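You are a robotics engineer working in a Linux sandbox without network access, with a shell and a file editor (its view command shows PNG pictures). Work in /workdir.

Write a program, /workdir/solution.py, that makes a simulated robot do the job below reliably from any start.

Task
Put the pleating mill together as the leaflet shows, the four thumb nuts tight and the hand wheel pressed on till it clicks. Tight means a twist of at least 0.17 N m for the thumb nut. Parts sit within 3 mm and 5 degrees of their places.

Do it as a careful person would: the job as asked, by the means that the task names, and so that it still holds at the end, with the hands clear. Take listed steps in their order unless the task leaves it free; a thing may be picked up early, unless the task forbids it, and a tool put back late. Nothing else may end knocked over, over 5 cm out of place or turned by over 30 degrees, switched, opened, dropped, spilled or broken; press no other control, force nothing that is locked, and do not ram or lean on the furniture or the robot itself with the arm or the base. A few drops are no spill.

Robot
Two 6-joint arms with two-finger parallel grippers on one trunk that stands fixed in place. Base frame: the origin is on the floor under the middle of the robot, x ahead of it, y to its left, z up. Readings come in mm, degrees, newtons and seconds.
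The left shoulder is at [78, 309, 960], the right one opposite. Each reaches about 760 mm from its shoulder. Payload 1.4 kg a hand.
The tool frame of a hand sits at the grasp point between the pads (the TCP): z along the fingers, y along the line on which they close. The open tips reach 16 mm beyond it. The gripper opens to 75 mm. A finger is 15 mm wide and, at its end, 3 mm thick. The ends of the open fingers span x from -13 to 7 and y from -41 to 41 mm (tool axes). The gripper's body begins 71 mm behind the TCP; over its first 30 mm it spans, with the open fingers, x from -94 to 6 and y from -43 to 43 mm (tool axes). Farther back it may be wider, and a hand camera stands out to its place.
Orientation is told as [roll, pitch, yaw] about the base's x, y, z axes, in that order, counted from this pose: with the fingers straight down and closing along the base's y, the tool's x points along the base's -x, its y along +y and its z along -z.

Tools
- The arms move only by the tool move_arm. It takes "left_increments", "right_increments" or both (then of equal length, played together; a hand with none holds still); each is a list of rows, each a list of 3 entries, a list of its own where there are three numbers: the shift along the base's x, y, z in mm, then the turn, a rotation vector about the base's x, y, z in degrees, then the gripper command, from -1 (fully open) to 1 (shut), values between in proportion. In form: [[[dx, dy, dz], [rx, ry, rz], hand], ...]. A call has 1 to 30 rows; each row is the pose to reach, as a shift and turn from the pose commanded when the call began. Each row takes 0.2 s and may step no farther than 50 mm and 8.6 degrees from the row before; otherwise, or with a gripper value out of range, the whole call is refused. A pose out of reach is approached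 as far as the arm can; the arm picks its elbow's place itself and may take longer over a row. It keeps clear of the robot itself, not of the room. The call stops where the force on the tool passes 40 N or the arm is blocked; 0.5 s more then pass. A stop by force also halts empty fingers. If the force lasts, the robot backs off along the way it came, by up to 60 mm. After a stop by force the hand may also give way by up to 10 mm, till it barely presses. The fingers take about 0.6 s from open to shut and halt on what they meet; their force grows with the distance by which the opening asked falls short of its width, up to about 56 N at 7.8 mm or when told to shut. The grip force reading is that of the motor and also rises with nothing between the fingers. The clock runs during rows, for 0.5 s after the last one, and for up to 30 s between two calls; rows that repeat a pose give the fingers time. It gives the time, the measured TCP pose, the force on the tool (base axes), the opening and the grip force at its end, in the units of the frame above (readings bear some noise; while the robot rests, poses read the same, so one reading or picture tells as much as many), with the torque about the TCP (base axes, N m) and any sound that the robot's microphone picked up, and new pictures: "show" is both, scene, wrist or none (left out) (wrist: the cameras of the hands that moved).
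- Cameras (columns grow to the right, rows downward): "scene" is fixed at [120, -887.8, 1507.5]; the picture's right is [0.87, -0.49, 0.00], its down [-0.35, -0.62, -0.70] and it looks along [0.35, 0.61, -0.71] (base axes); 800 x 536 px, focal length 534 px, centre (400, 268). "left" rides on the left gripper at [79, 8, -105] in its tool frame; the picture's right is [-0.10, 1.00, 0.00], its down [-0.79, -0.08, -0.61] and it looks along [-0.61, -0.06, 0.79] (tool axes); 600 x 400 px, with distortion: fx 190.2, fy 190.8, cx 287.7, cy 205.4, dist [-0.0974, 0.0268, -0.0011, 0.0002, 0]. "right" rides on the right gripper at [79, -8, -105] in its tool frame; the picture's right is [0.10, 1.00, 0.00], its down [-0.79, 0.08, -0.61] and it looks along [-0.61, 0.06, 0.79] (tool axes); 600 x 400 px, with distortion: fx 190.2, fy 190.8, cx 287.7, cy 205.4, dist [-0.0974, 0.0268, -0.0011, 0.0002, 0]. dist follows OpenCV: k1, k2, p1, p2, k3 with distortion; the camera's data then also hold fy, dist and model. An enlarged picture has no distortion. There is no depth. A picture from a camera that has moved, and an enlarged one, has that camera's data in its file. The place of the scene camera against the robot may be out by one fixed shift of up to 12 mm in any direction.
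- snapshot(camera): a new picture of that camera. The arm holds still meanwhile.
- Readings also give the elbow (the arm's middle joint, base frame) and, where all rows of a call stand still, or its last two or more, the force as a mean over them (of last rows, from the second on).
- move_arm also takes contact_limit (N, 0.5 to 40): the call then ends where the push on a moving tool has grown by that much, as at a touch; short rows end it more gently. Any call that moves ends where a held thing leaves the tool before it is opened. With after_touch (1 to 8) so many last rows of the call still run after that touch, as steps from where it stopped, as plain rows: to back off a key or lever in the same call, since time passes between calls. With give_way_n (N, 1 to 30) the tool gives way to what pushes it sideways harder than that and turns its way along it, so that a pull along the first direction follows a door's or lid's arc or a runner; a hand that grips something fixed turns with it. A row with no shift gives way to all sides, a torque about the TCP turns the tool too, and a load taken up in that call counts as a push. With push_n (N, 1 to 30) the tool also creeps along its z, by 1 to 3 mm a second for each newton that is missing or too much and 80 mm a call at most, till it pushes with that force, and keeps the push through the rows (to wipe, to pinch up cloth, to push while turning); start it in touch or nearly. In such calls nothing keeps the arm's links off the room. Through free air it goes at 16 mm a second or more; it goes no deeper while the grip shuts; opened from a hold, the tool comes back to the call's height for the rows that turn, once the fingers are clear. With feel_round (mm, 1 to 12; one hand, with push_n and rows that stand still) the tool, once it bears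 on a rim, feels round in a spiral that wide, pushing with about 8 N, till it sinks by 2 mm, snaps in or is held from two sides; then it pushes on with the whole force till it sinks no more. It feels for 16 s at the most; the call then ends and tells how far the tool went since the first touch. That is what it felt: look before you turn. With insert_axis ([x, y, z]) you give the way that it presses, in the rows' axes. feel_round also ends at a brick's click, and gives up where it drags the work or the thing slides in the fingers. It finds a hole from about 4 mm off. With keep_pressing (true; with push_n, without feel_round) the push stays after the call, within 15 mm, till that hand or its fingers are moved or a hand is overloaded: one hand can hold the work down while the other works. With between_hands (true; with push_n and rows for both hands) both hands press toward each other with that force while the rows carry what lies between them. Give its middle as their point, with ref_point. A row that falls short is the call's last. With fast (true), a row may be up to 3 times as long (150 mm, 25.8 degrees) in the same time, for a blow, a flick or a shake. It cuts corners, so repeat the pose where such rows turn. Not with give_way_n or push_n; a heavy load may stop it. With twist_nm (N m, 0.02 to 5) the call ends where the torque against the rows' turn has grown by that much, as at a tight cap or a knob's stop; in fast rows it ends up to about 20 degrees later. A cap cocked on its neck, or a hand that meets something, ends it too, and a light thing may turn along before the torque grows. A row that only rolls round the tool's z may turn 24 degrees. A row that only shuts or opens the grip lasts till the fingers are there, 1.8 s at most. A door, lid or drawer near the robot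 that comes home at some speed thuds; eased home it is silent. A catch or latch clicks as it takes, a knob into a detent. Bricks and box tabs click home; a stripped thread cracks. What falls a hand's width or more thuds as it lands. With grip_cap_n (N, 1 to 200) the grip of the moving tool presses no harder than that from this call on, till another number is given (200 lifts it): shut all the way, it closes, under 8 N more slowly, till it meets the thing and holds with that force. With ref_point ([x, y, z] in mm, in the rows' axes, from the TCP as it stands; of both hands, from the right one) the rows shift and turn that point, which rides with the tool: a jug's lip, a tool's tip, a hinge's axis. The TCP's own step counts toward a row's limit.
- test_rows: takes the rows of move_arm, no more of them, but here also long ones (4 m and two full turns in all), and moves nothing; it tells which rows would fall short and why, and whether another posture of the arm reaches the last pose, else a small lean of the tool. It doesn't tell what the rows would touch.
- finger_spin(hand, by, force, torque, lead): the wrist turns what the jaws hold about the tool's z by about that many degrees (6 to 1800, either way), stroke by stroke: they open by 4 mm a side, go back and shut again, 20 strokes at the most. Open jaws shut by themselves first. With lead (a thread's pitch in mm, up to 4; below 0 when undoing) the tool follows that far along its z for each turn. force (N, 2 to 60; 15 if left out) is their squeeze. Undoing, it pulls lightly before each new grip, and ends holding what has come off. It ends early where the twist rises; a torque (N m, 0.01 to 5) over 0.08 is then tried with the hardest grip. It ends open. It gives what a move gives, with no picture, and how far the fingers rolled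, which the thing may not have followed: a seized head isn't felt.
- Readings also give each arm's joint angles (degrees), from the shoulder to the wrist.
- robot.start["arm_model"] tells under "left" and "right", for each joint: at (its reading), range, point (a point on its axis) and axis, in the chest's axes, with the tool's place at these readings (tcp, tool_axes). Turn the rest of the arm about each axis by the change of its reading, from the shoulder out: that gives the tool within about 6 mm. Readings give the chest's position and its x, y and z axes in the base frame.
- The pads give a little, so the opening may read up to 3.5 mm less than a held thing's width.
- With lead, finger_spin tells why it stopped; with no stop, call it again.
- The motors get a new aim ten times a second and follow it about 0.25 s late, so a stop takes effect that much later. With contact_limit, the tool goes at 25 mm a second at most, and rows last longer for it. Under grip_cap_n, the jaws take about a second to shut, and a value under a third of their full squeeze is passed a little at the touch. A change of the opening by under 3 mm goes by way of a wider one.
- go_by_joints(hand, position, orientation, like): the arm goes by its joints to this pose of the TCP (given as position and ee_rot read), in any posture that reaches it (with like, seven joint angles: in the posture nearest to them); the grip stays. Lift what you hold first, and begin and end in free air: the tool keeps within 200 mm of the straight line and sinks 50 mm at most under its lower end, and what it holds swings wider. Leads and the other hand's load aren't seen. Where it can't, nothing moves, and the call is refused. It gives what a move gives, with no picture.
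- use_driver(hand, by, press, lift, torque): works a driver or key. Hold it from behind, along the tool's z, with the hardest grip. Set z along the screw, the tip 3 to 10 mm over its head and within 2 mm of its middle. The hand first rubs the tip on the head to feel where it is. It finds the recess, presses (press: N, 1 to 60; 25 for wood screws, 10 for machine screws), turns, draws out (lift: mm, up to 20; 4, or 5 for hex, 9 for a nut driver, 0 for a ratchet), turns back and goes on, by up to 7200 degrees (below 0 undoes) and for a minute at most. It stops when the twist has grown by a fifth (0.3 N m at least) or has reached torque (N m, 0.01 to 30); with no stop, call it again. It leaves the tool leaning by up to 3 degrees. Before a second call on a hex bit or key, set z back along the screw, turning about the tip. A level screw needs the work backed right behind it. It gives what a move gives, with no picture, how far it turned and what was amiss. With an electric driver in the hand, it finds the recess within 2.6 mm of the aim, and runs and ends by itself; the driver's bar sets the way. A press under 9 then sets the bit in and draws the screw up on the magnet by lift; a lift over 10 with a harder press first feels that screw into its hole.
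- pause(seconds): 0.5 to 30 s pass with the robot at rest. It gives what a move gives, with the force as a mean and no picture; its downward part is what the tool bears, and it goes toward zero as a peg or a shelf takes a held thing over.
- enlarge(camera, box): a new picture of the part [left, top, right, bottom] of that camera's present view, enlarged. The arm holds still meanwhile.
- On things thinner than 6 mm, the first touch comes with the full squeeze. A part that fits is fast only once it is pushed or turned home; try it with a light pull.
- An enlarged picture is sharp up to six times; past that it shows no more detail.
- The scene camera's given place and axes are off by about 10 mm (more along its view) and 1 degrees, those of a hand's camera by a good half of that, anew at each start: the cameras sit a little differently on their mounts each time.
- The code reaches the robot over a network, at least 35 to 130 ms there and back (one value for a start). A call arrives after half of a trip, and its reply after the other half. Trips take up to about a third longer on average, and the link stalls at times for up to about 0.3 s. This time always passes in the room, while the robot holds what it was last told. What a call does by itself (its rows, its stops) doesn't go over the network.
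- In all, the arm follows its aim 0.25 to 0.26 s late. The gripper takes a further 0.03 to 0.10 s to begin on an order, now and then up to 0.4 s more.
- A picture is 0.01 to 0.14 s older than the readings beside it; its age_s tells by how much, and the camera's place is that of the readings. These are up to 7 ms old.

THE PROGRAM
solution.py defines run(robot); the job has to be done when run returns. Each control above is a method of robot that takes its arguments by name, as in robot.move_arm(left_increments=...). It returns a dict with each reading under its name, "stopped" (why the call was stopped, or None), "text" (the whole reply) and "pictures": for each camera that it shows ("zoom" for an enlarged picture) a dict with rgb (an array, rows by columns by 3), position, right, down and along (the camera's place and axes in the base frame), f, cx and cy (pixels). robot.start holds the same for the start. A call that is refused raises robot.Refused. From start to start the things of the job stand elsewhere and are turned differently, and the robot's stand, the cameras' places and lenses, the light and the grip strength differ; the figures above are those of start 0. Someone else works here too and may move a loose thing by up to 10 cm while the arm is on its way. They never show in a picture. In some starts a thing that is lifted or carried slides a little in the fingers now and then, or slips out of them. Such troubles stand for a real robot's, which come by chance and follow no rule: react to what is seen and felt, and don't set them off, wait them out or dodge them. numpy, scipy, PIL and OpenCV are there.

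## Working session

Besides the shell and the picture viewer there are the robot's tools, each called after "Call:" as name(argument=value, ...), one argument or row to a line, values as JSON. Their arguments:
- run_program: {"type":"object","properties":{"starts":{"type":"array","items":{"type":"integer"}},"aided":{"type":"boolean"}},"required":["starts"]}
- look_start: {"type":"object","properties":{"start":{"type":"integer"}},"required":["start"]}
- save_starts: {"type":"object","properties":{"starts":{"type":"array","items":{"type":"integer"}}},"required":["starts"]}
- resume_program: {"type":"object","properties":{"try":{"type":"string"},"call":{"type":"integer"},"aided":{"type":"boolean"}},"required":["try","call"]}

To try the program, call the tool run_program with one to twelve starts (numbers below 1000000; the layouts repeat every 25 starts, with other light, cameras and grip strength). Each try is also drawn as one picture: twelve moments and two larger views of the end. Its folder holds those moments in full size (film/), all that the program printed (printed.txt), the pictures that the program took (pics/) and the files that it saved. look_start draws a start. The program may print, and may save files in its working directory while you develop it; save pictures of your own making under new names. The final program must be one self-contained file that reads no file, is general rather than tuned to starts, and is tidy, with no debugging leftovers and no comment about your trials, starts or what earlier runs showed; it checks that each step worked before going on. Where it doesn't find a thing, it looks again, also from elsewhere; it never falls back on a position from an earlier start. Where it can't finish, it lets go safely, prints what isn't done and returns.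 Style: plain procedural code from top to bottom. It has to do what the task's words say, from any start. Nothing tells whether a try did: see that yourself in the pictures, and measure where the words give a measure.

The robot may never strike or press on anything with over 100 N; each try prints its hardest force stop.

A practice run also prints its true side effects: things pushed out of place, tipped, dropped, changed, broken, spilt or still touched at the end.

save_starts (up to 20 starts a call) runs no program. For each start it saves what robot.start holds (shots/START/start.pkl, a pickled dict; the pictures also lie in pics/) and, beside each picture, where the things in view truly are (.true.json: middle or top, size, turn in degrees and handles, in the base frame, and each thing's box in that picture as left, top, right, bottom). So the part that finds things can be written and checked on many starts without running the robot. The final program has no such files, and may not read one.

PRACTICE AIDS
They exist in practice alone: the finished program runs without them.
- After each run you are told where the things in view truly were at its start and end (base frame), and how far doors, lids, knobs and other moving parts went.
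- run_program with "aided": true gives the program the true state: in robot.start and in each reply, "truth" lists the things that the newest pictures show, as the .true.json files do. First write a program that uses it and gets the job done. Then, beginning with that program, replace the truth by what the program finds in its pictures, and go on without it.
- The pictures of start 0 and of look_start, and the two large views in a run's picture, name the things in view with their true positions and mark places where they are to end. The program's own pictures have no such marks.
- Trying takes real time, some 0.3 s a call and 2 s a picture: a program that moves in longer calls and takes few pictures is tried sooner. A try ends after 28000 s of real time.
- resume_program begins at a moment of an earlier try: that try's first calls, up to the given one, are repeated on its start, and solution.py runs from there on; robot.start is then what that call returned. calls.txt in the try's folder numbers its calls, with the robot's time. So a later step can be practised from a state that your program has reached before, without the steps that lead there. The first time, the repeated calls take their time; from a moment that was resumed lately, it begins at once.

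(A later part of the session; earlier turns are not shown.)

```bash
cd /workdir && cat src/i_handling.py
```

```text
# ---------------------------------------------------------------- picking up and putting down

WEIGHTS = {'steel roller': 3.0, 'brass roller': 3.3, 'cheek': 1.4, 'pressure bar': 1.0, 'top plate': 1.0, 'feed block': 0.7}
UP = np.array([0, 0, 1.0])
AIMS = [(0, 0), (0.8, 0), (-0.7, 0), (0.4, 0.8), (0.4, -0.8), (1.5, 0), (-1.4, 0), (0, 1.5), (0, -1.5)]


def miss_of(hand, T, out=UP):
    """How far the tool, or the underside of what it holds, is aside of the line along out on which it would be with the tool at T."""
    held, points = arms[hand]['held'], np.zeros((1, 3))
    if held is not None:
        corners = SHAPES[held['kind']]['corners']
        points = apply(held['grip'], corners * [0.7, 0.7, 0])
    return norm(np.cross(apply(tool_pose(hand), points) - apply(T, points), out)).max()


def come_down(hand, T, tolerance, out=UP):
    """Comes to T from above and always from the same side, so that friction and play act alike each time.

    The joints stick and slip, so it tries till the readings are near enough."""
    above = shifted(raised(hand, T, 7), out * [7, 7, 0])
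    above = chain(hand, joints_for(hand, above)[0] + np.array([0.55, 0, 0, 0, 0.5, 0.5]) * out[2])[0]
    for attempt in range(6):
        path = straight(aimed_pose(hand), above) + [between(above, T, share) for share in [0, *eased(3, 2)]]
        stopped, along = follow(hand, path, trust=1 / (attempt + 1.3)), (tool_pose(hand) - T)[:3, 3] @ out
        say('  down', (tool_pose(hand) - T)[:3, 3], miss_of(hand, T, out))  # dev
        if stopped or miss_of(hand, T, out) < tolerance * (1 + 0.15 * attempt) and abs(along) < max(1.8 + 0.3 * attempt, tolerance / 2):
            break
    arms[hand]['told'] = None
    return stopped


def sink(hand, height, pace, **options):
    """Goes straight down from there till the tool is at this height."""
    T = aimed_pose(hand)
    return move(hand, [shifted(T, [0, 0, height - T[2, 3]])], pace, trust=0, **options)


def let_arm_rest(hand):
    if room_to_move(hand, tool_pose(hand)) < 45:
        wait(0.7)


def forget(thing):
    say('forget', thing['kind'], thing['T'][:3, 3])  # dev
    job['last seen'] = thing['T'][:3, 3]
    job['things'] = [other for other in job['things'] if other is not thing]


def recheck(view, thing, reach):
    """Brings a loose part's pose up to date, or forgets the part if it is gone. Gives how far it lay from where it was expected."""
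    others, before = solids(others_than(thing)), thing['T']
    if share_in_sight(view, SHAPES[thing['kind']], before, others) < 0.5:
        return 0
    T, score = search_near(view, thing['kind'], before, others, reach)
    say('recheck', thing['kind'], offset(before, T), score, np.array(job['why']))  # dev
    if score < (0.23 if reach > 6 else 0.12):
        forget(thing)
        return np.inf
    thing['T'] = T
    return norm(corners_of(thing) - apply(before, SHAPES[thing['kind']]['corners'])).max()


def is_clear(hand, T, opening, things, floor=TABLE):
    return room_to_move(hand, T) > -3 and headroom(T, hand_points(hand, opening), height_maps(things), floor=floor)[0, 0] > -1


def way_out(T):
    """The steepest direction along the pads."""
    return unit(np.array([0, 0, 1]) - T[2, 1] * T[:3, 1])


def is_holding(hand):
    held = arms[hand]['held']
    return held is not None and max(held['width'] - 5, 0.7) < opening_of(hand) < held['width'] + 4


def held_solid(hand):
    held = arms[hand]['held']
    return SHAPES[held['kind']], tool_pose(hand) @ held['grip']


def held_pose(view, held, reach):
    """How the part sits between the pads, sought within reach of where it was, and the share of its edges seen there."""
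    shape, tool, others = SHAPES[held['kind']], view['tool'], solids(others_than())
    T, R = tool @ held['grip'], np.kron(np.eye(2), held['grip'][:3, :3])
    swivel = 0.0 if held['kind'] == 'hand wheel' and reach < 5 else 1.0
    spread = [reach, 0.4, reach, 1, 0.2 + 1.3 * reach * swivel, 1] if reach else [0.7, 0.2, 0.7, 0.3, 0.1 + swivel, 0.3]
    if reach:
        poses = [tool @ pose([0, 0, 6], ry(angle)) @ pose([0, 0, -6]) @ held['grip'] for angle in span(0.37 * reach ** 2 * swivel, 3)]
        T, _ = best_match(view, shape, poses, grid(span(reach, 1.0), [0], span(reach, 1.0)) @ tool[:3, :3].T, others, slack=3)
    T, share, _ = fit_shape([view], shape, T, R.T @ np.diag(1 / np.square(spread)) @ R, others, (7, 6, 5, 4, 3, 2.5, 2, 2), tool @ held['grip'])
    say('held', reach, offset(inv(held['grip']), inv(T) @ tool), share)  # dev
    return inv(tool) @ T, share


def fit_held(hand, view):
    """Brings the held part's place in the hand up to date, and tells whether it was seen.

    It is sought farther off if it fits worse than before; the more it would have swivelled, the better it has to fit there."""
    held = arms[hand]['held']
    grip, share = held_pose(view, held, 0 if held['share'] else 4)
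    for reach, usual in ((4, 0.8), (10, 0.7)):
        if share < max(usual * held['share'], 0.3):
            other, better = held_pose(view, held, reach)
            if better > share + max(0.06, 0.012 * distance(other, held['grip'])[1]):
                grip, share = other, better
    if share > 0.2:
        held.update(grip=grip, share=max(share, 0.9 * held['share']))
    return share > 0.2


def look_at_held(hand):
    shape, T = held_solid(hand)
    return look_at(hand, arms[hand]['held']['kind'], T, 8)


def pick(plan):
    """Takes up the part as planned. Gives False where things are not as expected, so that it is planned anew."""
    hand, thing, opening = plan['hand'], plan['thing'], plan['openings'][0]
    relative = inv(thing['T']) @ plan['tools'][0]
    if travel(hand, raised(hand, plan['tools'][0], 50), opening):
        return False
    let_arm_rest(hand)
    view = look_at(hand, thing['kind'], thing['T'], 40)
    if recheck(view, thing, 12) > 14:
        return False
    for other in others_than(thing):
        if other['state'] == 'loose' and norm(other['T'][:2, 3] - thing['T'][:2, 3]) < 70:
            recheck(view, other, 12)
    T = thing['T'] @ relative
    if not is_clear(hand, T, opening, others_than(thing), min(TABLE, corners_of(thing)[:, 2].min())):
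        return False
    near = shifted(T, 10 * way_out(T))
    above = inv(thing['T']) @ raised(hand, near, max(corners_of(thing)[:, 2].max() + 19 - near[2, 3], 1))
    near = inv(thing['T']) @ near
    if come_down(hand, thing['T'] @ above, 9) or recheck(look_at(hand, thing['kind'], thing['T']), thing, 4) > 6:
        return False
    if miss_of(hand, thing['T'] @ above) > 0.9 and come_down(hand, thing['T'] @ above, 0.9):
        return False
    T = thing['T'] @ relative
    stopped = move(hand, [thing['T'] @ near, T], 6)
    say('at grasp', offset(T, tool_pose(hand)), job['reply'][hand + '_force'])  # dev
    if not stopped:
        set_opening(hand, plan['width'] - 11)
        grip = inv(plan['grasp']) if plan.get('askew') else inv(tool_pose(hand)) @ T @ inv(plan['grasp'])
        grip = pose(grip[:3, 3] * [1, 0, 1] + inv(plan['grasp'])[:3, 3] * [0, 1, 0], plan['grasp'][:3, :3].T)
        arms[hand]['held'] = thing
        thing.update(state='held', grip=grip, planned=grip, width=plan['width'], share=0)
        say('shut', opening_of(hand), job['reply'][hand + '_grasp_force'])  # dev
    if stopped or not is_holding(hand):
        let_go(hand, opening, 'loose')
        return False
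    T, weight = tool_pose(hand), np.array([0, 0, -WEIGHTS.get(thing['kind'], 0.0)])
    follow(hand, [T] + straight(T, raised(hand, T, 28), 9), load=(weight, apply(grip, SHAPES[thing['kind']]['corners'].mean(0))))
    say('lifted', (tool_pose(hand) - T)[:3, 3])  # dev
    return is_holding(hand) and fit_held(hand, look_at_held(hand))


def let_go(hand, opening, state):
    """Opens the fingers and takes them up and away."""
    thing, T = arms[hand]['held'], tool_pose(hand)
    if thing is not None:
        thing.update(T=T @ thing['grip'], state=state)
    arms[hand]['held'] = None
    follow(hand, [T] * 3, [arms[hand]['opening'], opening, opening], load=NO_LOAD)
    say('opened', (tool_pose(hand) - T)[:3, 3])  # dev
    T = shifted(T, 12 * way_out(T))
    move(hand, [T, raised(hand, T, 25)], step=12)


def put_down(hand, T, opening):
    """Sets the held part down on the table in the pose T."""
    held = arms[hand]['held']
    if travel(hand, raised(hand, T @ inv(held['grip']), 30)) or not is_holding(hand) or not fit_held(hand, look_at_held(hand)):
        return
    goal = T @ inv(held['grip'])
    goal = shifted(goal, [0, 0, np.clip(-headroom(goal, hand_points(hand, opening), height_maps([]), floor=TABLE)[0, 0], 0, 8)])
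    if room_to_move(hand, goal) < -3:
        return
    come_down(hand, shifted(goal, [0, 0, 6]), 9)
    sink(hand, goal[2, 3], 2.5)
    say('put', offset(goal, tool_pose(hand)))  # dev
    let_go(hand, opening, 'loose')
    held.update(T=settled(held['kind'], pose([*held['T'][:2, 3], T[2, 3]], T[:3, :3])), relays=held.get('relays', 0) + 1, shunned=[])


def set_aside(hand):
    """Frees the hand after something went amiss: what it still holds goes onto the table, and what it has lost is forgotten."""
    held = arms[hand]['held']
    wait(1.0)
    if is_holding(hand) and fit_held(hand, look_at_held(hand)):
        grasp = inv(held['grip'])[None], np.array([held['width']]), np.zeros(1)
        sites = [table_site(held, {hand}, up) for up in [UPRIGHT] + FALLEN.get(held['kind'], [])]
        for site in [dict(pick_site(held), shunned=[])] * (held['kind'] in ON_RACK) + sites:
            plan = best_grasp(hand, grasp, [dict(site, poses=[shifted(T, [0, 0, 8]) for T in site['poses']])])
            if plan:
                put_down(hand, site['poses'][plan['choices'][0]], plan['openings'][0])
                break
    if arms[hand]['held'] is None:
        return
    if is_holding(hand):
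        x, y = free_places(held, {hand})[0]
        T = pose([x, y, TABLE], tool_turn(bearing(hand, [x, y]), 20))
        travel(hand, shifted(T, [0, 0, 2 - headroom(T, load_points(hand), height_maps([]))[0, 0]]))
    else:
        arms[hand]['load'] = NO_LOAD
    let_go(hand, min(held['width'] + 14, FULL_OPENING), 'loose')
    forget(held)


def hover(plan):
    """Takes the hand to where it sees the part that is to be pushed; gives the reason if it was stopped."""
    hand, start = plan['hand'], plan['tools'][0]
    say('PUSH', plan['thing']['kind'], hand, plan['shift'], start[:3, 3], tilt_of(start), room_to_move(hand, start), plan['cost'], plan['dip'])  # dev
    stopped = travel(hand, shifted(raised(hand, start, corners_of(plan['thing'])[:, 2].max() + 34 - start[2, 3]), plan['shift']), 30)
    wait(0.7)
    return stopped


def push(plan, moved):
    """Pushes a part with the closed finger tips as planned; it has turned out to lie that far from where it was thought to."""
    hand, (start, end) = plan['hand'], (shifted(T, moved) for T in plan['tools'])
    move(hand, [raised(hand, start, corners_of(plan['thing'])[:, 2].max() + 26 - start[2, 3])], opening=0)
    come_down(hand, shifted(start, [0, 0, plan['dip']]), 2.5)
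    move(hand, [start, end], 3, trust=0)
    say('pushed', (tool_pose(hand) - end)[:3, 3])  # dev
    move(hand, [shifted(end, 10 * unit(-plan['shift']))], 3)
    move(hand, [raised(hand, tool_pose(hand), 45)], 12)


def rake(kind):
    """Draws a part that cannot be gripped where it lies toward an arm. Tells whether there was a way to do so."""
    plan = cheapest(plan for thing in things_of(kind, 'loose') for hand in HANDS for plan in rake_plans(hand, thing))
    if plan is None:
        return False
    thing, before = plan['thing'], plan['thing']['T']
    if not hover(plan) and recheck(look_at(plan['hand'], kind, before, 30), thing, 12) < 14:
        push(plan, (thing['T'] - before)[:3, 3])
        thing['T'] = shifted(thing['T'], plan['shift'])
        forget(thing)
    return True


# ---------------------------------------------------------------- putting parts into the mill

def mill_parts():
    return [(SHAPES[thing['kind']], thing['seat']) for thing in job['things'] if thing['state'] == 'placed']


def fit_mill(views, mill, others):
    """The mill's pose as it appears in these views, of which the last shows all of it, and how well it fits."""
    whole = joined([(SHAPES['base'], np.eye(4))] + mill_parts())
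    for reach, step, slack in ((4, 1.0, 2), (12, 1.5, 3)):
        T, _ = best_match(views[-1], whole, [mill], grid(span(reach, step), span(reach, step), span(reach / 2, 2)), others, slack)
        T, share, _ = fit_shape(views[-1:], whole, T, [3, 3, 3, 0.6, 0.6, 0.6], others, (6, 5, 4, 3, 2, 2))
        if share > 0.35:
            break
    before = T  # dev
    others = others + [(shape, T @ seat) for shape, seat in mill_parts()]
    T, fine, count = fit_shape(views, SHAPES['base'], T, [0.5, 0.5, 0.5, 0.2, 0.2, 0.2], others, (4, 3, 2.5, 2, 2))
    say('mill', offset(mill, T), share, offset(before, T)[:3], fine, count)  # dev
    return T if share > 0.25 else mill


def look_at_mill(hand, mill):
    return look(hand, apply(mill, SHAPES['base']['corners']), 0)


def sight(hand, mill):
    """Looks at the held part and the mill together; gives the mill's pose as it appears from here, or None if the part is not seen."""
    shape, T = held_solid(hand)
    corners = apply(T, shape['corners'])
    views = [look(hand, np.vstack([corners, corners - [0, 0, 15]]), 10), look_at_mill(hand, mill)]
    return fit_mill(views, mill, [held_solid(hand)]) if fit_held(hand, views[0]) else None


def approach(hand, place):
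    """Carries the held part to this place in the mill's frame; gives the mill's pose as it appears there, or None."""
    if travel(hand, job['mill'] @ place @ inv(arms[hand]['held']['grip'])) or not is_holding(hand):
        return None
    let_arm_rest(hand)
    return sight(hand, job['mill'])


def place_for(hand, place, leeway=0):
    """This place in the mill's frame, raised within the leeway if the part has slid so that the hand would not fit there; or None."""
    held = arms[hand]['held']
    shift, angle = distance(inv(held['grip']), inv(held['planned']))
    for height in np.arange(0, max(leeway, 1), 1.5) if shift > 1.5 or angle > 3 else ():
        if is_clear(hand, job['mill'] @ shifted(place, [0, 0, height]) @ inv(held['grip']), held['opening'], others_than()):
            return shifted(place, [0, 0, height])
    return place if shift < 4 and angle < 5 else None


def line_up(hand, place, mill, out=UP):
    """Brings the held part to this place in the mill's frame, by sight; gives the mill's pose as it appears there, or None."""
    held = arms[hand]['held']
    for _ in range(3):
        if come_down(hand, mill @ place @ inv(held['grip']), 9, out) or not is_holding(hand):
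            return None
        mill = sight(hand, mill)
        if mill is None:
            return None
        goal = mill @ place @ inv(held['grip'])
        say('line up', offset(mill @ place, tool_pose(hand) @ held['grip']), miss_of(hand, goal, out))  # dev
        if miss_of(hand, goal, out) < 4:
            break
    if miss_of(hand, goal, out) > 0.9:
        come_down(hand, goal, 0.8, out)
    return mill


def lower(hand, seat, height, pace):
    """Lowers the held part to this height over its seat, unless something holds it up; gives the height that it has come to."""
    grip, start = arms[hand]['held']['grip'], aimed_pose(hand)[2, 3]
    level = (seat @ inv(grip))[2, 3]
    for z in np.linspace(start, level + height, int(abs(start - level - height) / 36) + 2)[1:]:
        stopped = sink(hand, z, pace)
        say('lower', z - level, offset(seat, tool_pose(hand) @ grip), job['reply'][hand + '_force'])  # dev
        if stopped or tool_pose(hand)[2, 3] > z + 9:
            break
    return tool_pose(hand)[2, 3] - level


def rock_down(hand, seat, height, push, aside):
    """Rocks the held part and rubs it round a little while it is pushed down; gives the height that it has come to."""
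    grip, (weight, point), T = arms[hand]['held']['grip'], arms[hand]['load'], tool_pose(hand)
    part, path = T @ grip, []
    for angle, z in zip(range(0, 1080, 60), np.minimum(np.arange(18) / 8, 1) * (seat[2, 3] + height - part[2, 3])):
        swing = min(angle / 240, 1, (1020 - angle) / 180)
        path.append(pose(part[:3, 3] + rz(0.65 * angle) @ [aside * swing, 0, z], turn(rz(angle) @ [2.5 * swing, 0, 0]) @ part[:3, :3]) @ inv(grip))
    follow(hand, path, load=(weight + [0, 0, push], point))
    follow(hand, [tool_pose(hand)] * 2, load=(weight, point))
    say('rocked', push, offset(seat, tool_pose(hand) @ grip))  # dev
    return (tool_pose(hand) @ grip)[2, 3] - seat[2, 3]


def thread_on(hand, planned, mill):
    """Lowers the held part onto its posts or pins or into its slots, till they guide it. Gives the mill's pose as it appears, or None."""
    held = arms[hand]['held']
    for x, y in AIMS:
        place = place_for(hand, planned, ENTRIES[held['kind']][2] - 2 - (planned - held['seat'])[2, 3])
        if place is None:
            return None
        entry, guided = np.array(ENTRIES[held['kind']])[::2] - (place - held['seat'])[2, 3]
        mill = line_up(hand, shifted(place, [x, y, max(entry, 0) + 3]), mill)
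        if mill is None:
            return None
        reached = lower(hand, mill @ place, max(entry - 9, -1.5), 2.2)
        if reached > max(entry - 3.5, guided, 4):
            reached = rock_down(hand, mill @ place, entry - 7, 0, 4.5)
        if reached < entry - 3.5 and entry > 7.5:
            reached = lower(hand, mill @ place, -1.5, 6)
        if max(4, guided) < reached < entry - 3.5:
            reached = rock_down(hand, mill @ place, max(reached - 20, -1.5), 2, 2)
            reached = lower(hand, mill @ place, -1.5, 6)
        if reached < max(4, guided):
            seen = sight(hand, mill)
            miss = offset((mill if seen is None else seen) @ place, tool_pose(hand) @ held['grip'])
            say('IN', held['kind'], miss, seen is not None, (place - held['seat'])[2, 3])  # dev
            if seen is not None and norm(miss[:2]) < 3.5 and miss[2] < max(4, guided) + 2 and norm(miss[3:]) < 8:
                held['place'] = place
                return seen
        if reached < entry - 3.5:
            move(hand, [shifted(tool_pose(hand), [0, 0, max(entry, 0) + 3 - reached])], 6)
    return None


def lay_in(hand, place, mill):
    """Sets the tray's front edge down in the pocket, rubs it in between the side walls and lets go. Gives the mill's pose as it appears, or None."""
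    held, edge, path = arms[hand]['held'], pose([-25, 0, 0]), [0]
    mill = None if mill is None or place_for(hand, place) is None else line_up(hand, shifted(place, [0, 0, 9]), mill)
    if mill is None:
        return None
    for aside in (4, 6, 9, 0):
        move(hand, [mill @ shifted(place, [-3, y, -3]) @ inv(held['grip']) for y in path], 2.2, trust=0)
        seen = sight(hand, mill)
        mill = mill if seen is None else seen
        miss = (inv(mill) @ tool_pose(hand) @ held['grip'] @ edge - place @ edge)[:3, 3]
        say('lay', np.array(path), miss, offset(mill @ place, tool_pose(hand) @ held['grip'])[3:], (place @ edge)[0, 3])  # dev
        if miss[2] < 1.7:
            break
        path = [-np.copysign(aside, miss[1]), 0]
    let_go(hand, held['opening'] + 2, 'loose')
    return mill


def place_in_mill(hand, thing, mill):
    """Looks how a part that was let go lies against its seat; gives the mill's pose, the offset and how well the picture bears that out."""
    kind, shape, seat = thing['kind'], SHAPES[thing['kind']], thing['seat']
    wait(0.5)
    views = [look_at(hand, kind, mill @ seat), look_at_mill(hand, mill)]
    mill = fit_mill(views, mill, [(shape, mill @ seat)])
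    others = [(SHAPES['base'], mill)] + [(other, mill @ place) for other, place in mill_parts()]
    if kind == 'tray':
        moves, spread = grid(span(13, 1.5) + 7.5, span(9, 1.5), [0]) @ mill[:3, :3].T, [4, 4, 2, 3, 3, 4]
        groups = [[nudged(mill @ seat, [0, 0, 2.5 * bool(a or b), a, b, c]) for c in (-5, 0, 5)] for a, b in grid([-5, 0, 5], [-6, 0, 6])]
        starts = [mill @ seat] + [best_match(views[0], shape, poses, moves, others, 3)[0] for poses in groups]
    else:
        out = np.array([0, -1, 0]) if kind == 'hand wheel' else UP
        moves, spread = np.outer(np.arange(-2, ENTRIES[kind][0] + 3, 0.7), mill[:3, :3] @ out), [*0.3 + 2.7 * np.abs(out), 0.5, 0.5, 0.3]
        starts = [best_match(views[0], shape, [mill @ seat], moves, others, 3)[0]]
    T, share, count = max((fit_shape(views[:1], shape, T, spread, others, (6, 5, 4, 3, 2, 2)) for T in starts), key=lambda fit: fit[1])
    say('SITS', kind, offset(mill @ seat, T), share, count)  # dev
    return mill, offset(mill @ seat, T), share


def homing_plan(hand, tray, miss):
    """How to push the tray, which lies that far off its seat, forward and off a side wall on which it leans; or None."""
    ahead, aside, plans = max(miss[0], 0), miss[1] + 0.5 * miss[3], []
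    turns = grid(bearing(hand, tray['T'][:3, 3]) + span(40, 20), np.arange(8, 56, 4), span(120, 15))
    for more in (0.5, 2, 4):
        way = job['mill'][:3, :3] @ unit(np.array([-ahead - more, -aside, 0]))
        plan = push_plan(hand, tray, way, np.hypot(ahead, miss[1]) + 5.5, tray['T'][2, 3] + 13, turns)
        plans.append(plan and dict(plan, cost=plan['cost'] + 1.5 * more))
    return cheapest(plans)


def seat_tray(hand, place):
    """Lays the held tray into the back of its pocket and pushes it home with the finger tips, each time that two looks agree on how it lies."""
    tray, plan = arms[hand]['held'], None
    mill = lay_in(hand, place, approach(hand, shifted(place, [0, 0, 15])))
    for attempt in range(20 * (mill is not None)):
        mill, miss, share = place_in_mill(hand, tray, mill)
        if share < 0.2 or norm(miss[:2]) < 2.8 and miss[2] < 1.7 and norm(miss[3:]) < 3.5:
            return count_as_placed(tray, share)
        found = nudged(tray['seat'], miss)
        if plan and distance(job['mill'] @ found, tray['T'])[0] < 2.5:
            push(plan, (mill @ found - tray['T'])[:3, 3])
            plan = None
            continue
        tray['T'] = job['mill'] @ found
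        plan = homing_plan(hand, tray, miss)
        if plan is None or hover(plan):
            break
    return False


def insert(hand, place):
    """Threads the held part on, lets it go and sees that it sits; if it sticks, it is rocked down."""
    held = arms[hand]['held']
    kind, seat = held['kind'], held['seat']
    mill = approach(hand, shifted(place, [0, 0, max(seat[2, 3] + ENTRIES[kind][0] - place[2, 3], 0) + 10]))
    mill = None if mill is None else thread_on(hand, place, mill)
    if mill is None:
        return False
    for attempt in range(3):
        let_go(hand, held['opening'], 'held')
        mill, miss, share = place_in_mill(hand, held, mill)
        if share < 0.2 or attempt == 2 or miss[2] < max(5.5 if 'roller' in kind else 2.2, (held['place'] - seat)[2, 3]):
            break
        T = mill @ shifted(seat, [0, 0, miss[2]]) @ inv(held['grip'])
        come_down(hand, shifted(T, 14 * way_out(T)), 1.5)
        move(hand, [T], 6)
        set_opening(hand, held['width'] - 11)
        arms[hand]['held'] = held
        say('again', offset(T, tool_pose(hand)), opening_of(hand))  # dev
        rock_down(hand, mill @ held['place'], -3, 2, 2)
    return count_as_placed(held, share)


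def count_as_placed(thing, share):
    """Takes the part as placed, unless too little of it was seen in its seat and it is found on the table instead."""
    thing.update(T=job['mill'] @ thing['seat'], state='placed')
    if share < 0.2:
        forget(thing)
        survey(True, job.pop('last seen'))
        if thing['kind'] not in missing_kinds():
            return False
        job['things'].append(thing)
    return True
```

```bash
cd /workdir && cat src/j_fastening.py src/z_run.py dev/hooks.py
```

```text
# ---------------------------------------------------------------- the nuts and the wheel
# The arms do not reach every post with the fingers upright, so the leaning hand swings round the nut's axis.

NUT_TRAVEL, NUT_PITCH, NUT_OPENING, TIGHT = 6.2, 1.25, 37.0, 0.17


def stroke_of(hand, nut, grasp):
    """The longest stroke that the hand can make round the nut: the grasp in its middle, and how far it goes to either side."""
    tools = np.array([nut @ pose(R=rz(yaw)) @ grasp for yaw in range(0, 360, 4)])
    clear = headroom(tools - pose([0, 0, NUT_TRAVEL]) + np.eye(4), hand_points(hand, NUT_OPENING), height_maps(others_than()))[0] > -2
    strokes = runs_back(clear & (room_to_move(hand, tools) > STROKE_ROOM))
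    half = 2.0 * (strokes.max() - 1)
    return pose(R=rz(4 * strokes.argmax() - half)) @ grasp, half


def swing_round(hand, nut, grasp, yaw, pace=7.8, sink=0, **options):
    """Swings the hand round the nut's axis till the grasp is turned by yaw."""
    start = yaw_of(aimed_pose(hand) @ inv(grasp))
    path = [shifted(nut, [0, 0, -sink]) @ pose(R=rz(start + (yaw - start) * share)) @ grasp
            for share in eased(int(abs(yaw - start) / pace) + 1, 3 if pace < 8 else 4)]
    return follow(hand, path, fast=pace > 8, **options)


def start_nut(hand, seat):
    """Sets the held nut on the tip of its post and gives it a first stroke. Gives the mill's pose as it appears, or None.

    Depth shows poorly in a picture: the nut is on the post if it lies on the same ray, or comes to rest at one place twice."""
    held, tip, rests = arms[hand]['held'], shifted(seat, [0, 0, NUT_TRAVEL]), [np.zeros(3)]
    mill = approach(hand, shifted(tip, [0, 0, 12]))
    for x, y in AIMS[:1] + AIMS:
        mill = None if mill is None or place_for(hand, tip) is None else line_up(hand, shifted(tip, [x, y, 5]), mill)
        if mill is None:
            return None
        lower(hand, mill @ tip, -4.5, 2.2)
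        mill = sight(hand, mill)
        if mill is None:
            return None
        miss = offset(mill @ tip, tool_pose(hand) @ held['grip'])
        ray = unit((inv(mill @ tip) @ tool_pose(hand) @ camera_mount(hand))[:3, 3])
        aside = norm(np.cross(miss[:3] - rests, ray))
        rests.append(miss[:3])
        say('ON', miss, aside)  # dev
        if (aside[0] < 1.35 or aside.min() < 0.6) and norm(miss[:3]) < 3.7 and norm(miss[3:5]) < 4:
            nut = pose((mill @ tip)[:3, 3])
            grasp, half = stroke_of(hand, nut, inv(nut) @ mill @ tip @ inv(held['grip']))
            swing_round(hand, nut, grasp, -half, sink=5, trust=0)
            follow(hand, [nut @ pose(R=rz(-half)) @ grasp] * 2)
            return mill
    return None


def screw_down(hand, thing, seat, grasp, mill):
    """Turns the nut stroke by stroke till it is down and, gripped anew, stands up to twice the twist that counts as tight."""
    nut, height, unseen, firm = pose((mill @ seat)[:3, 3]), NUT_TRAVEL, 0, False
    grasp, half = stroke_of(hand, shifted(nut, [0, 0, height]), grasp)
    advance = NUT_PITCH * half / 180
    say('stroke', half)  # dev
    for stroke in range(int((NUT_TRAVEL + 4) / max(advance, 0.15))):
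        set_opening(hand, NUT_OPENING)
        arms[hand]['told'] = None
        swing_round(hand, shifted(nut, [0, 0, height]), grasp, half, 15)
        if stroke < 2 or stroke % 4 == 1 or unseen or firm:
            mill, miss, share = place_in_mill(hand, thing, mill)
            unseen = (unseen + 1) * (share < 0.18)
            nut, height = pose((mill @ seat)[:3, 3]), height if unseen else miss[2]
        if unseen > 2:
            return False
        place = shifted(nut, [0, 0, height]) @ pose(R=rz(half)) @ grasp
        say('ready', offset(place, tool_pose(hand)))  # dev
        if distance(place, tool_pose(hand))[0] > 7.5:
            move(hand, [raised(hand, tool_pose(hand), 25)], 9)
            wait(0.7)
            come_down(hand, shifted(place, 14 * way_out(place)), 2)
            move(hand, [place], 6)
        follow(hand, [place] * 2, trust=0)
        set_opening(hand, 12)
        if opening_of(hand) < 17:
            unseen = 1
            continue
        pace = 3 if firm else 7.8 if stroke < 2 or height < advance + 0.5 else 15
        stopped = swing_round(hand, shifted(nut, [0, 0, height]), grasp, -half, pace, sink=2, trust=0, twist_nm=2 * TIGHT)
        turned = half - yaw_of(tool_pose(hand) @ inv(grasp))
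        say('turned', height, turned, job['reply'][hand + '_wrist_torque'], job['reply'][hand + '_grasp_force'], opening_of(hand))  # dev
        height -= NUT_PITCH * turned / 360
        if firm and stopped and turned < 20 and height < 1.5:
            return True
        firm = bool(stopped)
    return False


def put_nut_on(hand, seat, grasp):
    """Starts the held nut on its post and screws it down."""
    thing = arms[hand]['held']
    mill = start_nut(hand, seat)
    if mill is None:
        return False
    arms[hand]['held'] = None
    tight = screw_down(hand, thing, seat, grasp, mill)
    let_go(hand, NUT_OPENING, 'loose')
    _, miss, share = place_in_mill(hand, thing, mill)
    thing.update(T=job['mill'] @ shifted(seat, [0, 0, miss[2]]), state='placed' if tight or miss[2] < NUT_TRAVEL - 1 else 'loose')
    if not tight and share < 0.18:
        forget(thing)
    return tight


def push_wheel(hand, wheel, force, lean):
    """Pushes the held wheel along its axis while leaning it a little."""
    grip = arms[hand]['held']['grip']
    if follow(hand, [pose(wheel[:3, 3], turn(lean) @ wheel[:3, :3]) @ inv(grip)] * 3, trust=0, load=(-force * wheel[:3, 1], grip[:3, 3])):
        arms[hand]['load'] = NO_LOAD


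def press_wheel_on(hand, seat):
    """Slides the held wheel onto the stub and presses, harder and then rocking it, till it clicks."""
    held, entry, out = arms[hand]['held'], ENTRIES['hand wheel'][0], -job['mill'][:3, 1]
    mill = approach(hand, shifted(seat, [0, -entry - 12, 7]))
    for z, x in 1.4 * np.array(AIMS[:1] + AIMS):
        mill = None if mill is None or place_for(hand, seat) is None else line_up(hand, shifted(seat, [x, -entry - 4, z]), mill, out)
        if mill is None:
            break
        move(hand, [shifted(aimed_pose(hand), -out * (entry + 4))], 2.2, trust=0)
        mill = sight(hand, mill)
        if mill is None:
            break
        miss = offset(mill @ seat, tool_pose(hand) @ held['grip'])
        say('WHEEL', miss, job['reply'][hand + '_force'])  # dev
        if miss[1] < 3 - entry or norm(miss[::2]) > 3:
            continue
        wheel, job['heard'] = shifted(tool_pose(hand) @ held['grip'], out * miss[1]), ''
        leans = [angle * np.array(axis) for angle in (3, 6) for axis in ([1, 0, 0], [0, 0, 1], [-1, 0, 0], [0, 0, -1])]
        for force, lean in [(force, np.zeros(3)) for force in (3, 5, 7, 9)] + [(force, lean) for force in (9, 12) for lean in leans]:
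            push_wheel(hand, wheel, force, lean)
            clicked = 'snap' in job['heard'] or 'click' in job['heard']
            say('press', force, lean, offset(mill @ seat, tool_pose(hand) @ held['grip']), job['reply'][hand + '_force'], job['heard'])  # dev
            if clicked:
                break
        push_wheel(hand, wheel, norm(arms[hand]['load'][0]) / 2, np.zeros(3))
        push_wheel(hand, wheel, 0, np.zeros(3))
        if clicked:
            let_go(hand, held['opening'], 'held')
            place_in_mill(hand, held, mill)  # dev
            held.update(T=job['mill'] @ seat, state='placed')
            return 'pop' not in job['heard']
    move(hand, [shifted(tool_pose(hand), out * (entry + 8))], 4)
    return False
# ---------------------------------------------------------------- the job

STEPS = ([('cheek', (0, y, 0)) for y in (43, -43)] + [('steel roller', (0, 0, 24)), ('brass roller', (0, 0, 49.8)), ('feed block', (-44, 0, 0))]
         + [('side guide', (-44, y, 36)) for y in (23, -23)] + [('tray', (47.4, 0, 0))] + [('pressure bar', (0, y, 58)) for y in (43, -43)]
         + [('spring', (x, y, 70)) for x, y in POSTS] + [('top plate', (0, 0, 90))] + [('thumb nut', (x, y, 94.4)) for x, y in POSTS]
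         + [('hand wheel', (0, -66, 23.7))])
MILL_SURVEY = [(420, -110, 15), (450, -200, 20), (420, -20, 20), (470, -110, 25), (380, -160, 8), (450, -300, 20)]


def look_at_fingers(hand):
    lens = arms[hand]['lens']
    return enlarged(hand, np.array([-0.62, -0.29, 0.62, 0.54]) * lens['f'] + [lens['cx'], lens['cy']] * 2)


def find_mill():
    """Looks for the base from one place after another, and takes the first good sight of it as the start of the calibration."""
    for x, y, tilt in MILL_SURVEY:
        move('right', [pose([x, y, 990], tool_turn(8, tilt))], opening=FULL_OPENING)
        wait(0.5)
        view = look_wide('right')
        T, share = find_base(view, red_places(view), span(42, 6))
        say('base', share, T is not None and (T[:3, 3], turn_of(T)))  # dev
        if share > 0.45 and abs(T[2, 3] - BASE_TOP) < 30 and lean_of(T) < 12:
            job['mill'] = pose([T[0, 3], T[1, 3], BASE_TOP], rz(yaw_of(T)))
            note_sighting(view, T)
            return True
    return False


def get_ready():
    """Finds how the cameras sit, where the mill stands, how the arms err and where the parts lie. Gives what was not found."""
    job.update(sightings=[], things=[])
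    for hand, T in (('left', pose([330, 400, 960], tool_turn(10, 5))), ('right', pose([420, -110, 990], tool_turn(8, 15)))):
        views = [look_at_fingers(hand)]
        move(hand, [T], opening=22)
        error, share = fit_camera_mount(views + [look_at_fingers(hand)])
        say('mount', hand, error, share)  # dev
        arms[hand]['mount error'] = arms[hand]['errors'][10:16] = error
    if not find_mill() or not calibrate_arm('right', 5):
        return ['base']
    park('right')
    if not calibrate_arm('left', 5):
        return ['base']
    arms['left']['parked'] = False
    job['things'] = [{'kind': 'base', 'T': job['mill'], 'state': 'fixed'}]
    say('mill', job['mill'][:3, 3], yaw_of(job['mill']), arms['right']['errors'], arms['left']['errors'], job['misses'].std(0))  # dev
    survey(False)
    survey(True)
    job['table'] = table_map()
    return missing_kinds()


def find_again():
    """Looks for parts that are not where they were; what stood on the rack may have gone with it."""
    if any(kind in ON_RACK for kind in missing_kinds()):
        job['things'] = [thing for thing in job['things'] if thing['kind'] != 'rack']
    survey(True, job.pop('last seen'))


def mount(plan, seat):
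    """Puts the part that was picked up by this plan into its seat."""
    hand, thing, back = plan['hand'], plan['thing'], inv(plan['same'])
    thing.update(seat=seat, place=plan['place'], opening=plan['openings'][1], grip=thing['grip'] @ back, planned=thing['planned'] @ back)
    if thing['kind'] == 'thumb nut':
        return put_nut_on(hand, seat, plan['same'] @ plan['grasp'])
    if thing['kind'] == 'hand wheel':
        return press_wheel_on(hand, seat)
    return seat_tray(hand, plan['place']) if thing['kind'] == 'tray' else insert(hand, plan['place'])


def do_step(kind, seat):
    """Gets one part into its seat, by way of other places where need be, and anew after each mishap."""
    placed = len(things_of(kind, 'placed'))
    for attempt in range(14):
        if 'last seen' in job:
            find_again()
        if not things_of(kind, 'loose') or len(things_of(kind, 'placed')) > placed:
            return False
        plan = plan_step(kind, seat)
        if plan is None or plan['cost'] > 30 + attempt:
            if rake(kind):
                continue
        if plan is None:
            return False
        hand, thing = plan['hand'], plan['thing']
        say('PLAN', kind, hand, 'place' in plan, plan['cost'], plan['width'], plan['grasp'][:3, 3], [(T[:3, 3], round(tilt_of(T)), round(room_to_move(hand, T))) for T in plan['tools']], np.array(plan['openings']))  # dev
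        if not pick(plan):
            thing['shunned'] = thing.get('shunned', []) + [plan['tools'][0]]
            if len(thing['shunned']) > 3 and thing['state'] == 'loose':
                forget(thing)
        elif 'place' not in plan:
            put_down(hand, plan['tools'][1] @ inv(plan['grasp']), plan['openings'][1])
        elif mount(plan, seat):
            return True
        if arms[hand]['held'] is not None:
            say('ASIDE')  # dev
            set_aside(hand)
    return False


def assemble():
    """Goes through the leaflet's steps in their order, and stops at one that fails."""
    while job['done'] < len(STEPS):
        kind, p = STEPS[job['done']]
        mark(kind)  # dev
        if job['done'] >= STOP: return  # dev
        if not do_step(kind, pose(p)):
            return
        job['done'] += 1


def run(robot):
    start_arms(robot)
    job['done'] = 0
    try:
        missing = get_ready()
        if missing:
            print('Not found:', ', '.join(missing))
        if 'base' not in missing:
            assemble()
            for hand in HANDS:
                park(hand)
    except robot.Refused as refusal:
        print('A call was refused:', refusal)
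    if job['done'] < len(STEPS):
        print('Not done:', ', '.join(kind for kind, _ in STEPS[job['done']:]))
    else:
        print('The mill is put together: the nuts are tight and the wheel has clicked on.')


# ---- development hooks
import pickle, time, traceback, copy, base64, zlib
np.set_printoptions(precision=2, suppress=True, linewidth=200)
LOG = {'views': [], 'states': {}, 'calls': []}
_T0 = time.time()
_SAY = open('say.txt', 'w')
def say(*a):
    print('%4.0f c%d v%d' % (job['reply']['t'], len(LOG['calls']) + LOG.get('first', 0), len(LOG['views'])), *[('%.2f' % x if isinstance(x, (float, np.floating)) else x) for x in a], file=_SAY, flush=True)
def _slim(x):
    if isinstance(x, dict): return {k: _slim(v) for k, v in x.items() if k not in ('robot', 'last', 'pictures', 'tone', 'hsv', 'strength', 'hand', 'text', 'truth', 'arm_model') and not (k == 'rgb' and 'dist' not in x)}
    if isinstance(x, list): return [_slim(v) for v in x]
    return copy.deepcopy(x)
def mark(name):
    n = len(LOG['calls']) + LOG.get('first', 0)
    slim = {h: dict({k: v for k, v in a.items() if k != 'skin'}, lens=dict(a['lens'], rgb=np.zeros((400, 600, 0), 'u1'))) for h, a in arms.items()}
    LOG['states'][n] = (name, pickle.dumps((slim, {k: (_slim(v) if k == 'reply' else v) for k, v in job.items() if k not in ('robot', 'last')})))
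    say('MARK', name)
    pickle.dump(LOG, open('log.pkl', 'wb'))
class _Robot:
    def __init__(self, robot):
        self._r, self.start, self.Refused = robot, robot.start, robot.Refused
    def __getattr__(self, name):
        def call(**k):
            reply = getattr(self._r, name)(**k)
            LOG['calls'].append((name, dict(k), _slim(reply), reply.get('text')))
            if name != 'enlarge' and (reply.get('stopped') or reply.get('heard')): say('!!', name, reply.get('stopped'), reply.get('heard'))
            return reply
        return call
_enlarged = enlarged
def enlarged(hand, box):
    v = _enlarged(hand, box)
    m = {k: v[k] for k in ('T', 'f', 'cx', 'cy', 'by', 'joints', 'opening', 'tool')}
    m.update(t=job['reply']['t'], n=len(LOG['views']), truth=job['last'].get('truth'), drift=v['drift'], things=copy.deepcopy(job.get('things', [])), held=copy.deepcopy(arms[hand]['held']), mill=job.get('mill'), fits=[])
    LOG['views'].append(m); v['n'] = m['n']
    return v
_fit_shape = fit_shape
def fit_shape(views, shape, T, *a, **k):
    r = _fit_shape(views, shape, T, *a, **k)
    name = [n for n, s in SHAPES.items() if s is shape]
    for v in views:
        if name and 'n' in v: LOG['views'][v['n']]['fits'].append((name[0], r[0], r[1], T))
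    return r
_run = run
def run(robot):
    robot = _Robot(robot)
    try:
        if 'RESUME' in globals():
            a, j = pickle.loads(zlib.decompress(base64.b64decode(RESUME[1])))
            arms.update(a); job.update(j); job['robot'] = robot; LOG['first'] = RESUME[0]
            resumed()
        else:
            _run(robot)
    except Exception:
        traceback.print_exc(); traceback.print_exc(file=_SAY)
    LOG.update(arms=arms, job={k: v for k, v in job.items() if k not in ('robot', 'reply', 'last')})
    pickle.dump(LOG, open('log.pkl', 'wb'))
    print('wall %.0f cpu %.0f views %d' % (time.time() - _T0, time.process_time(), len(LOG['views'])))
    _SAY.close()
```

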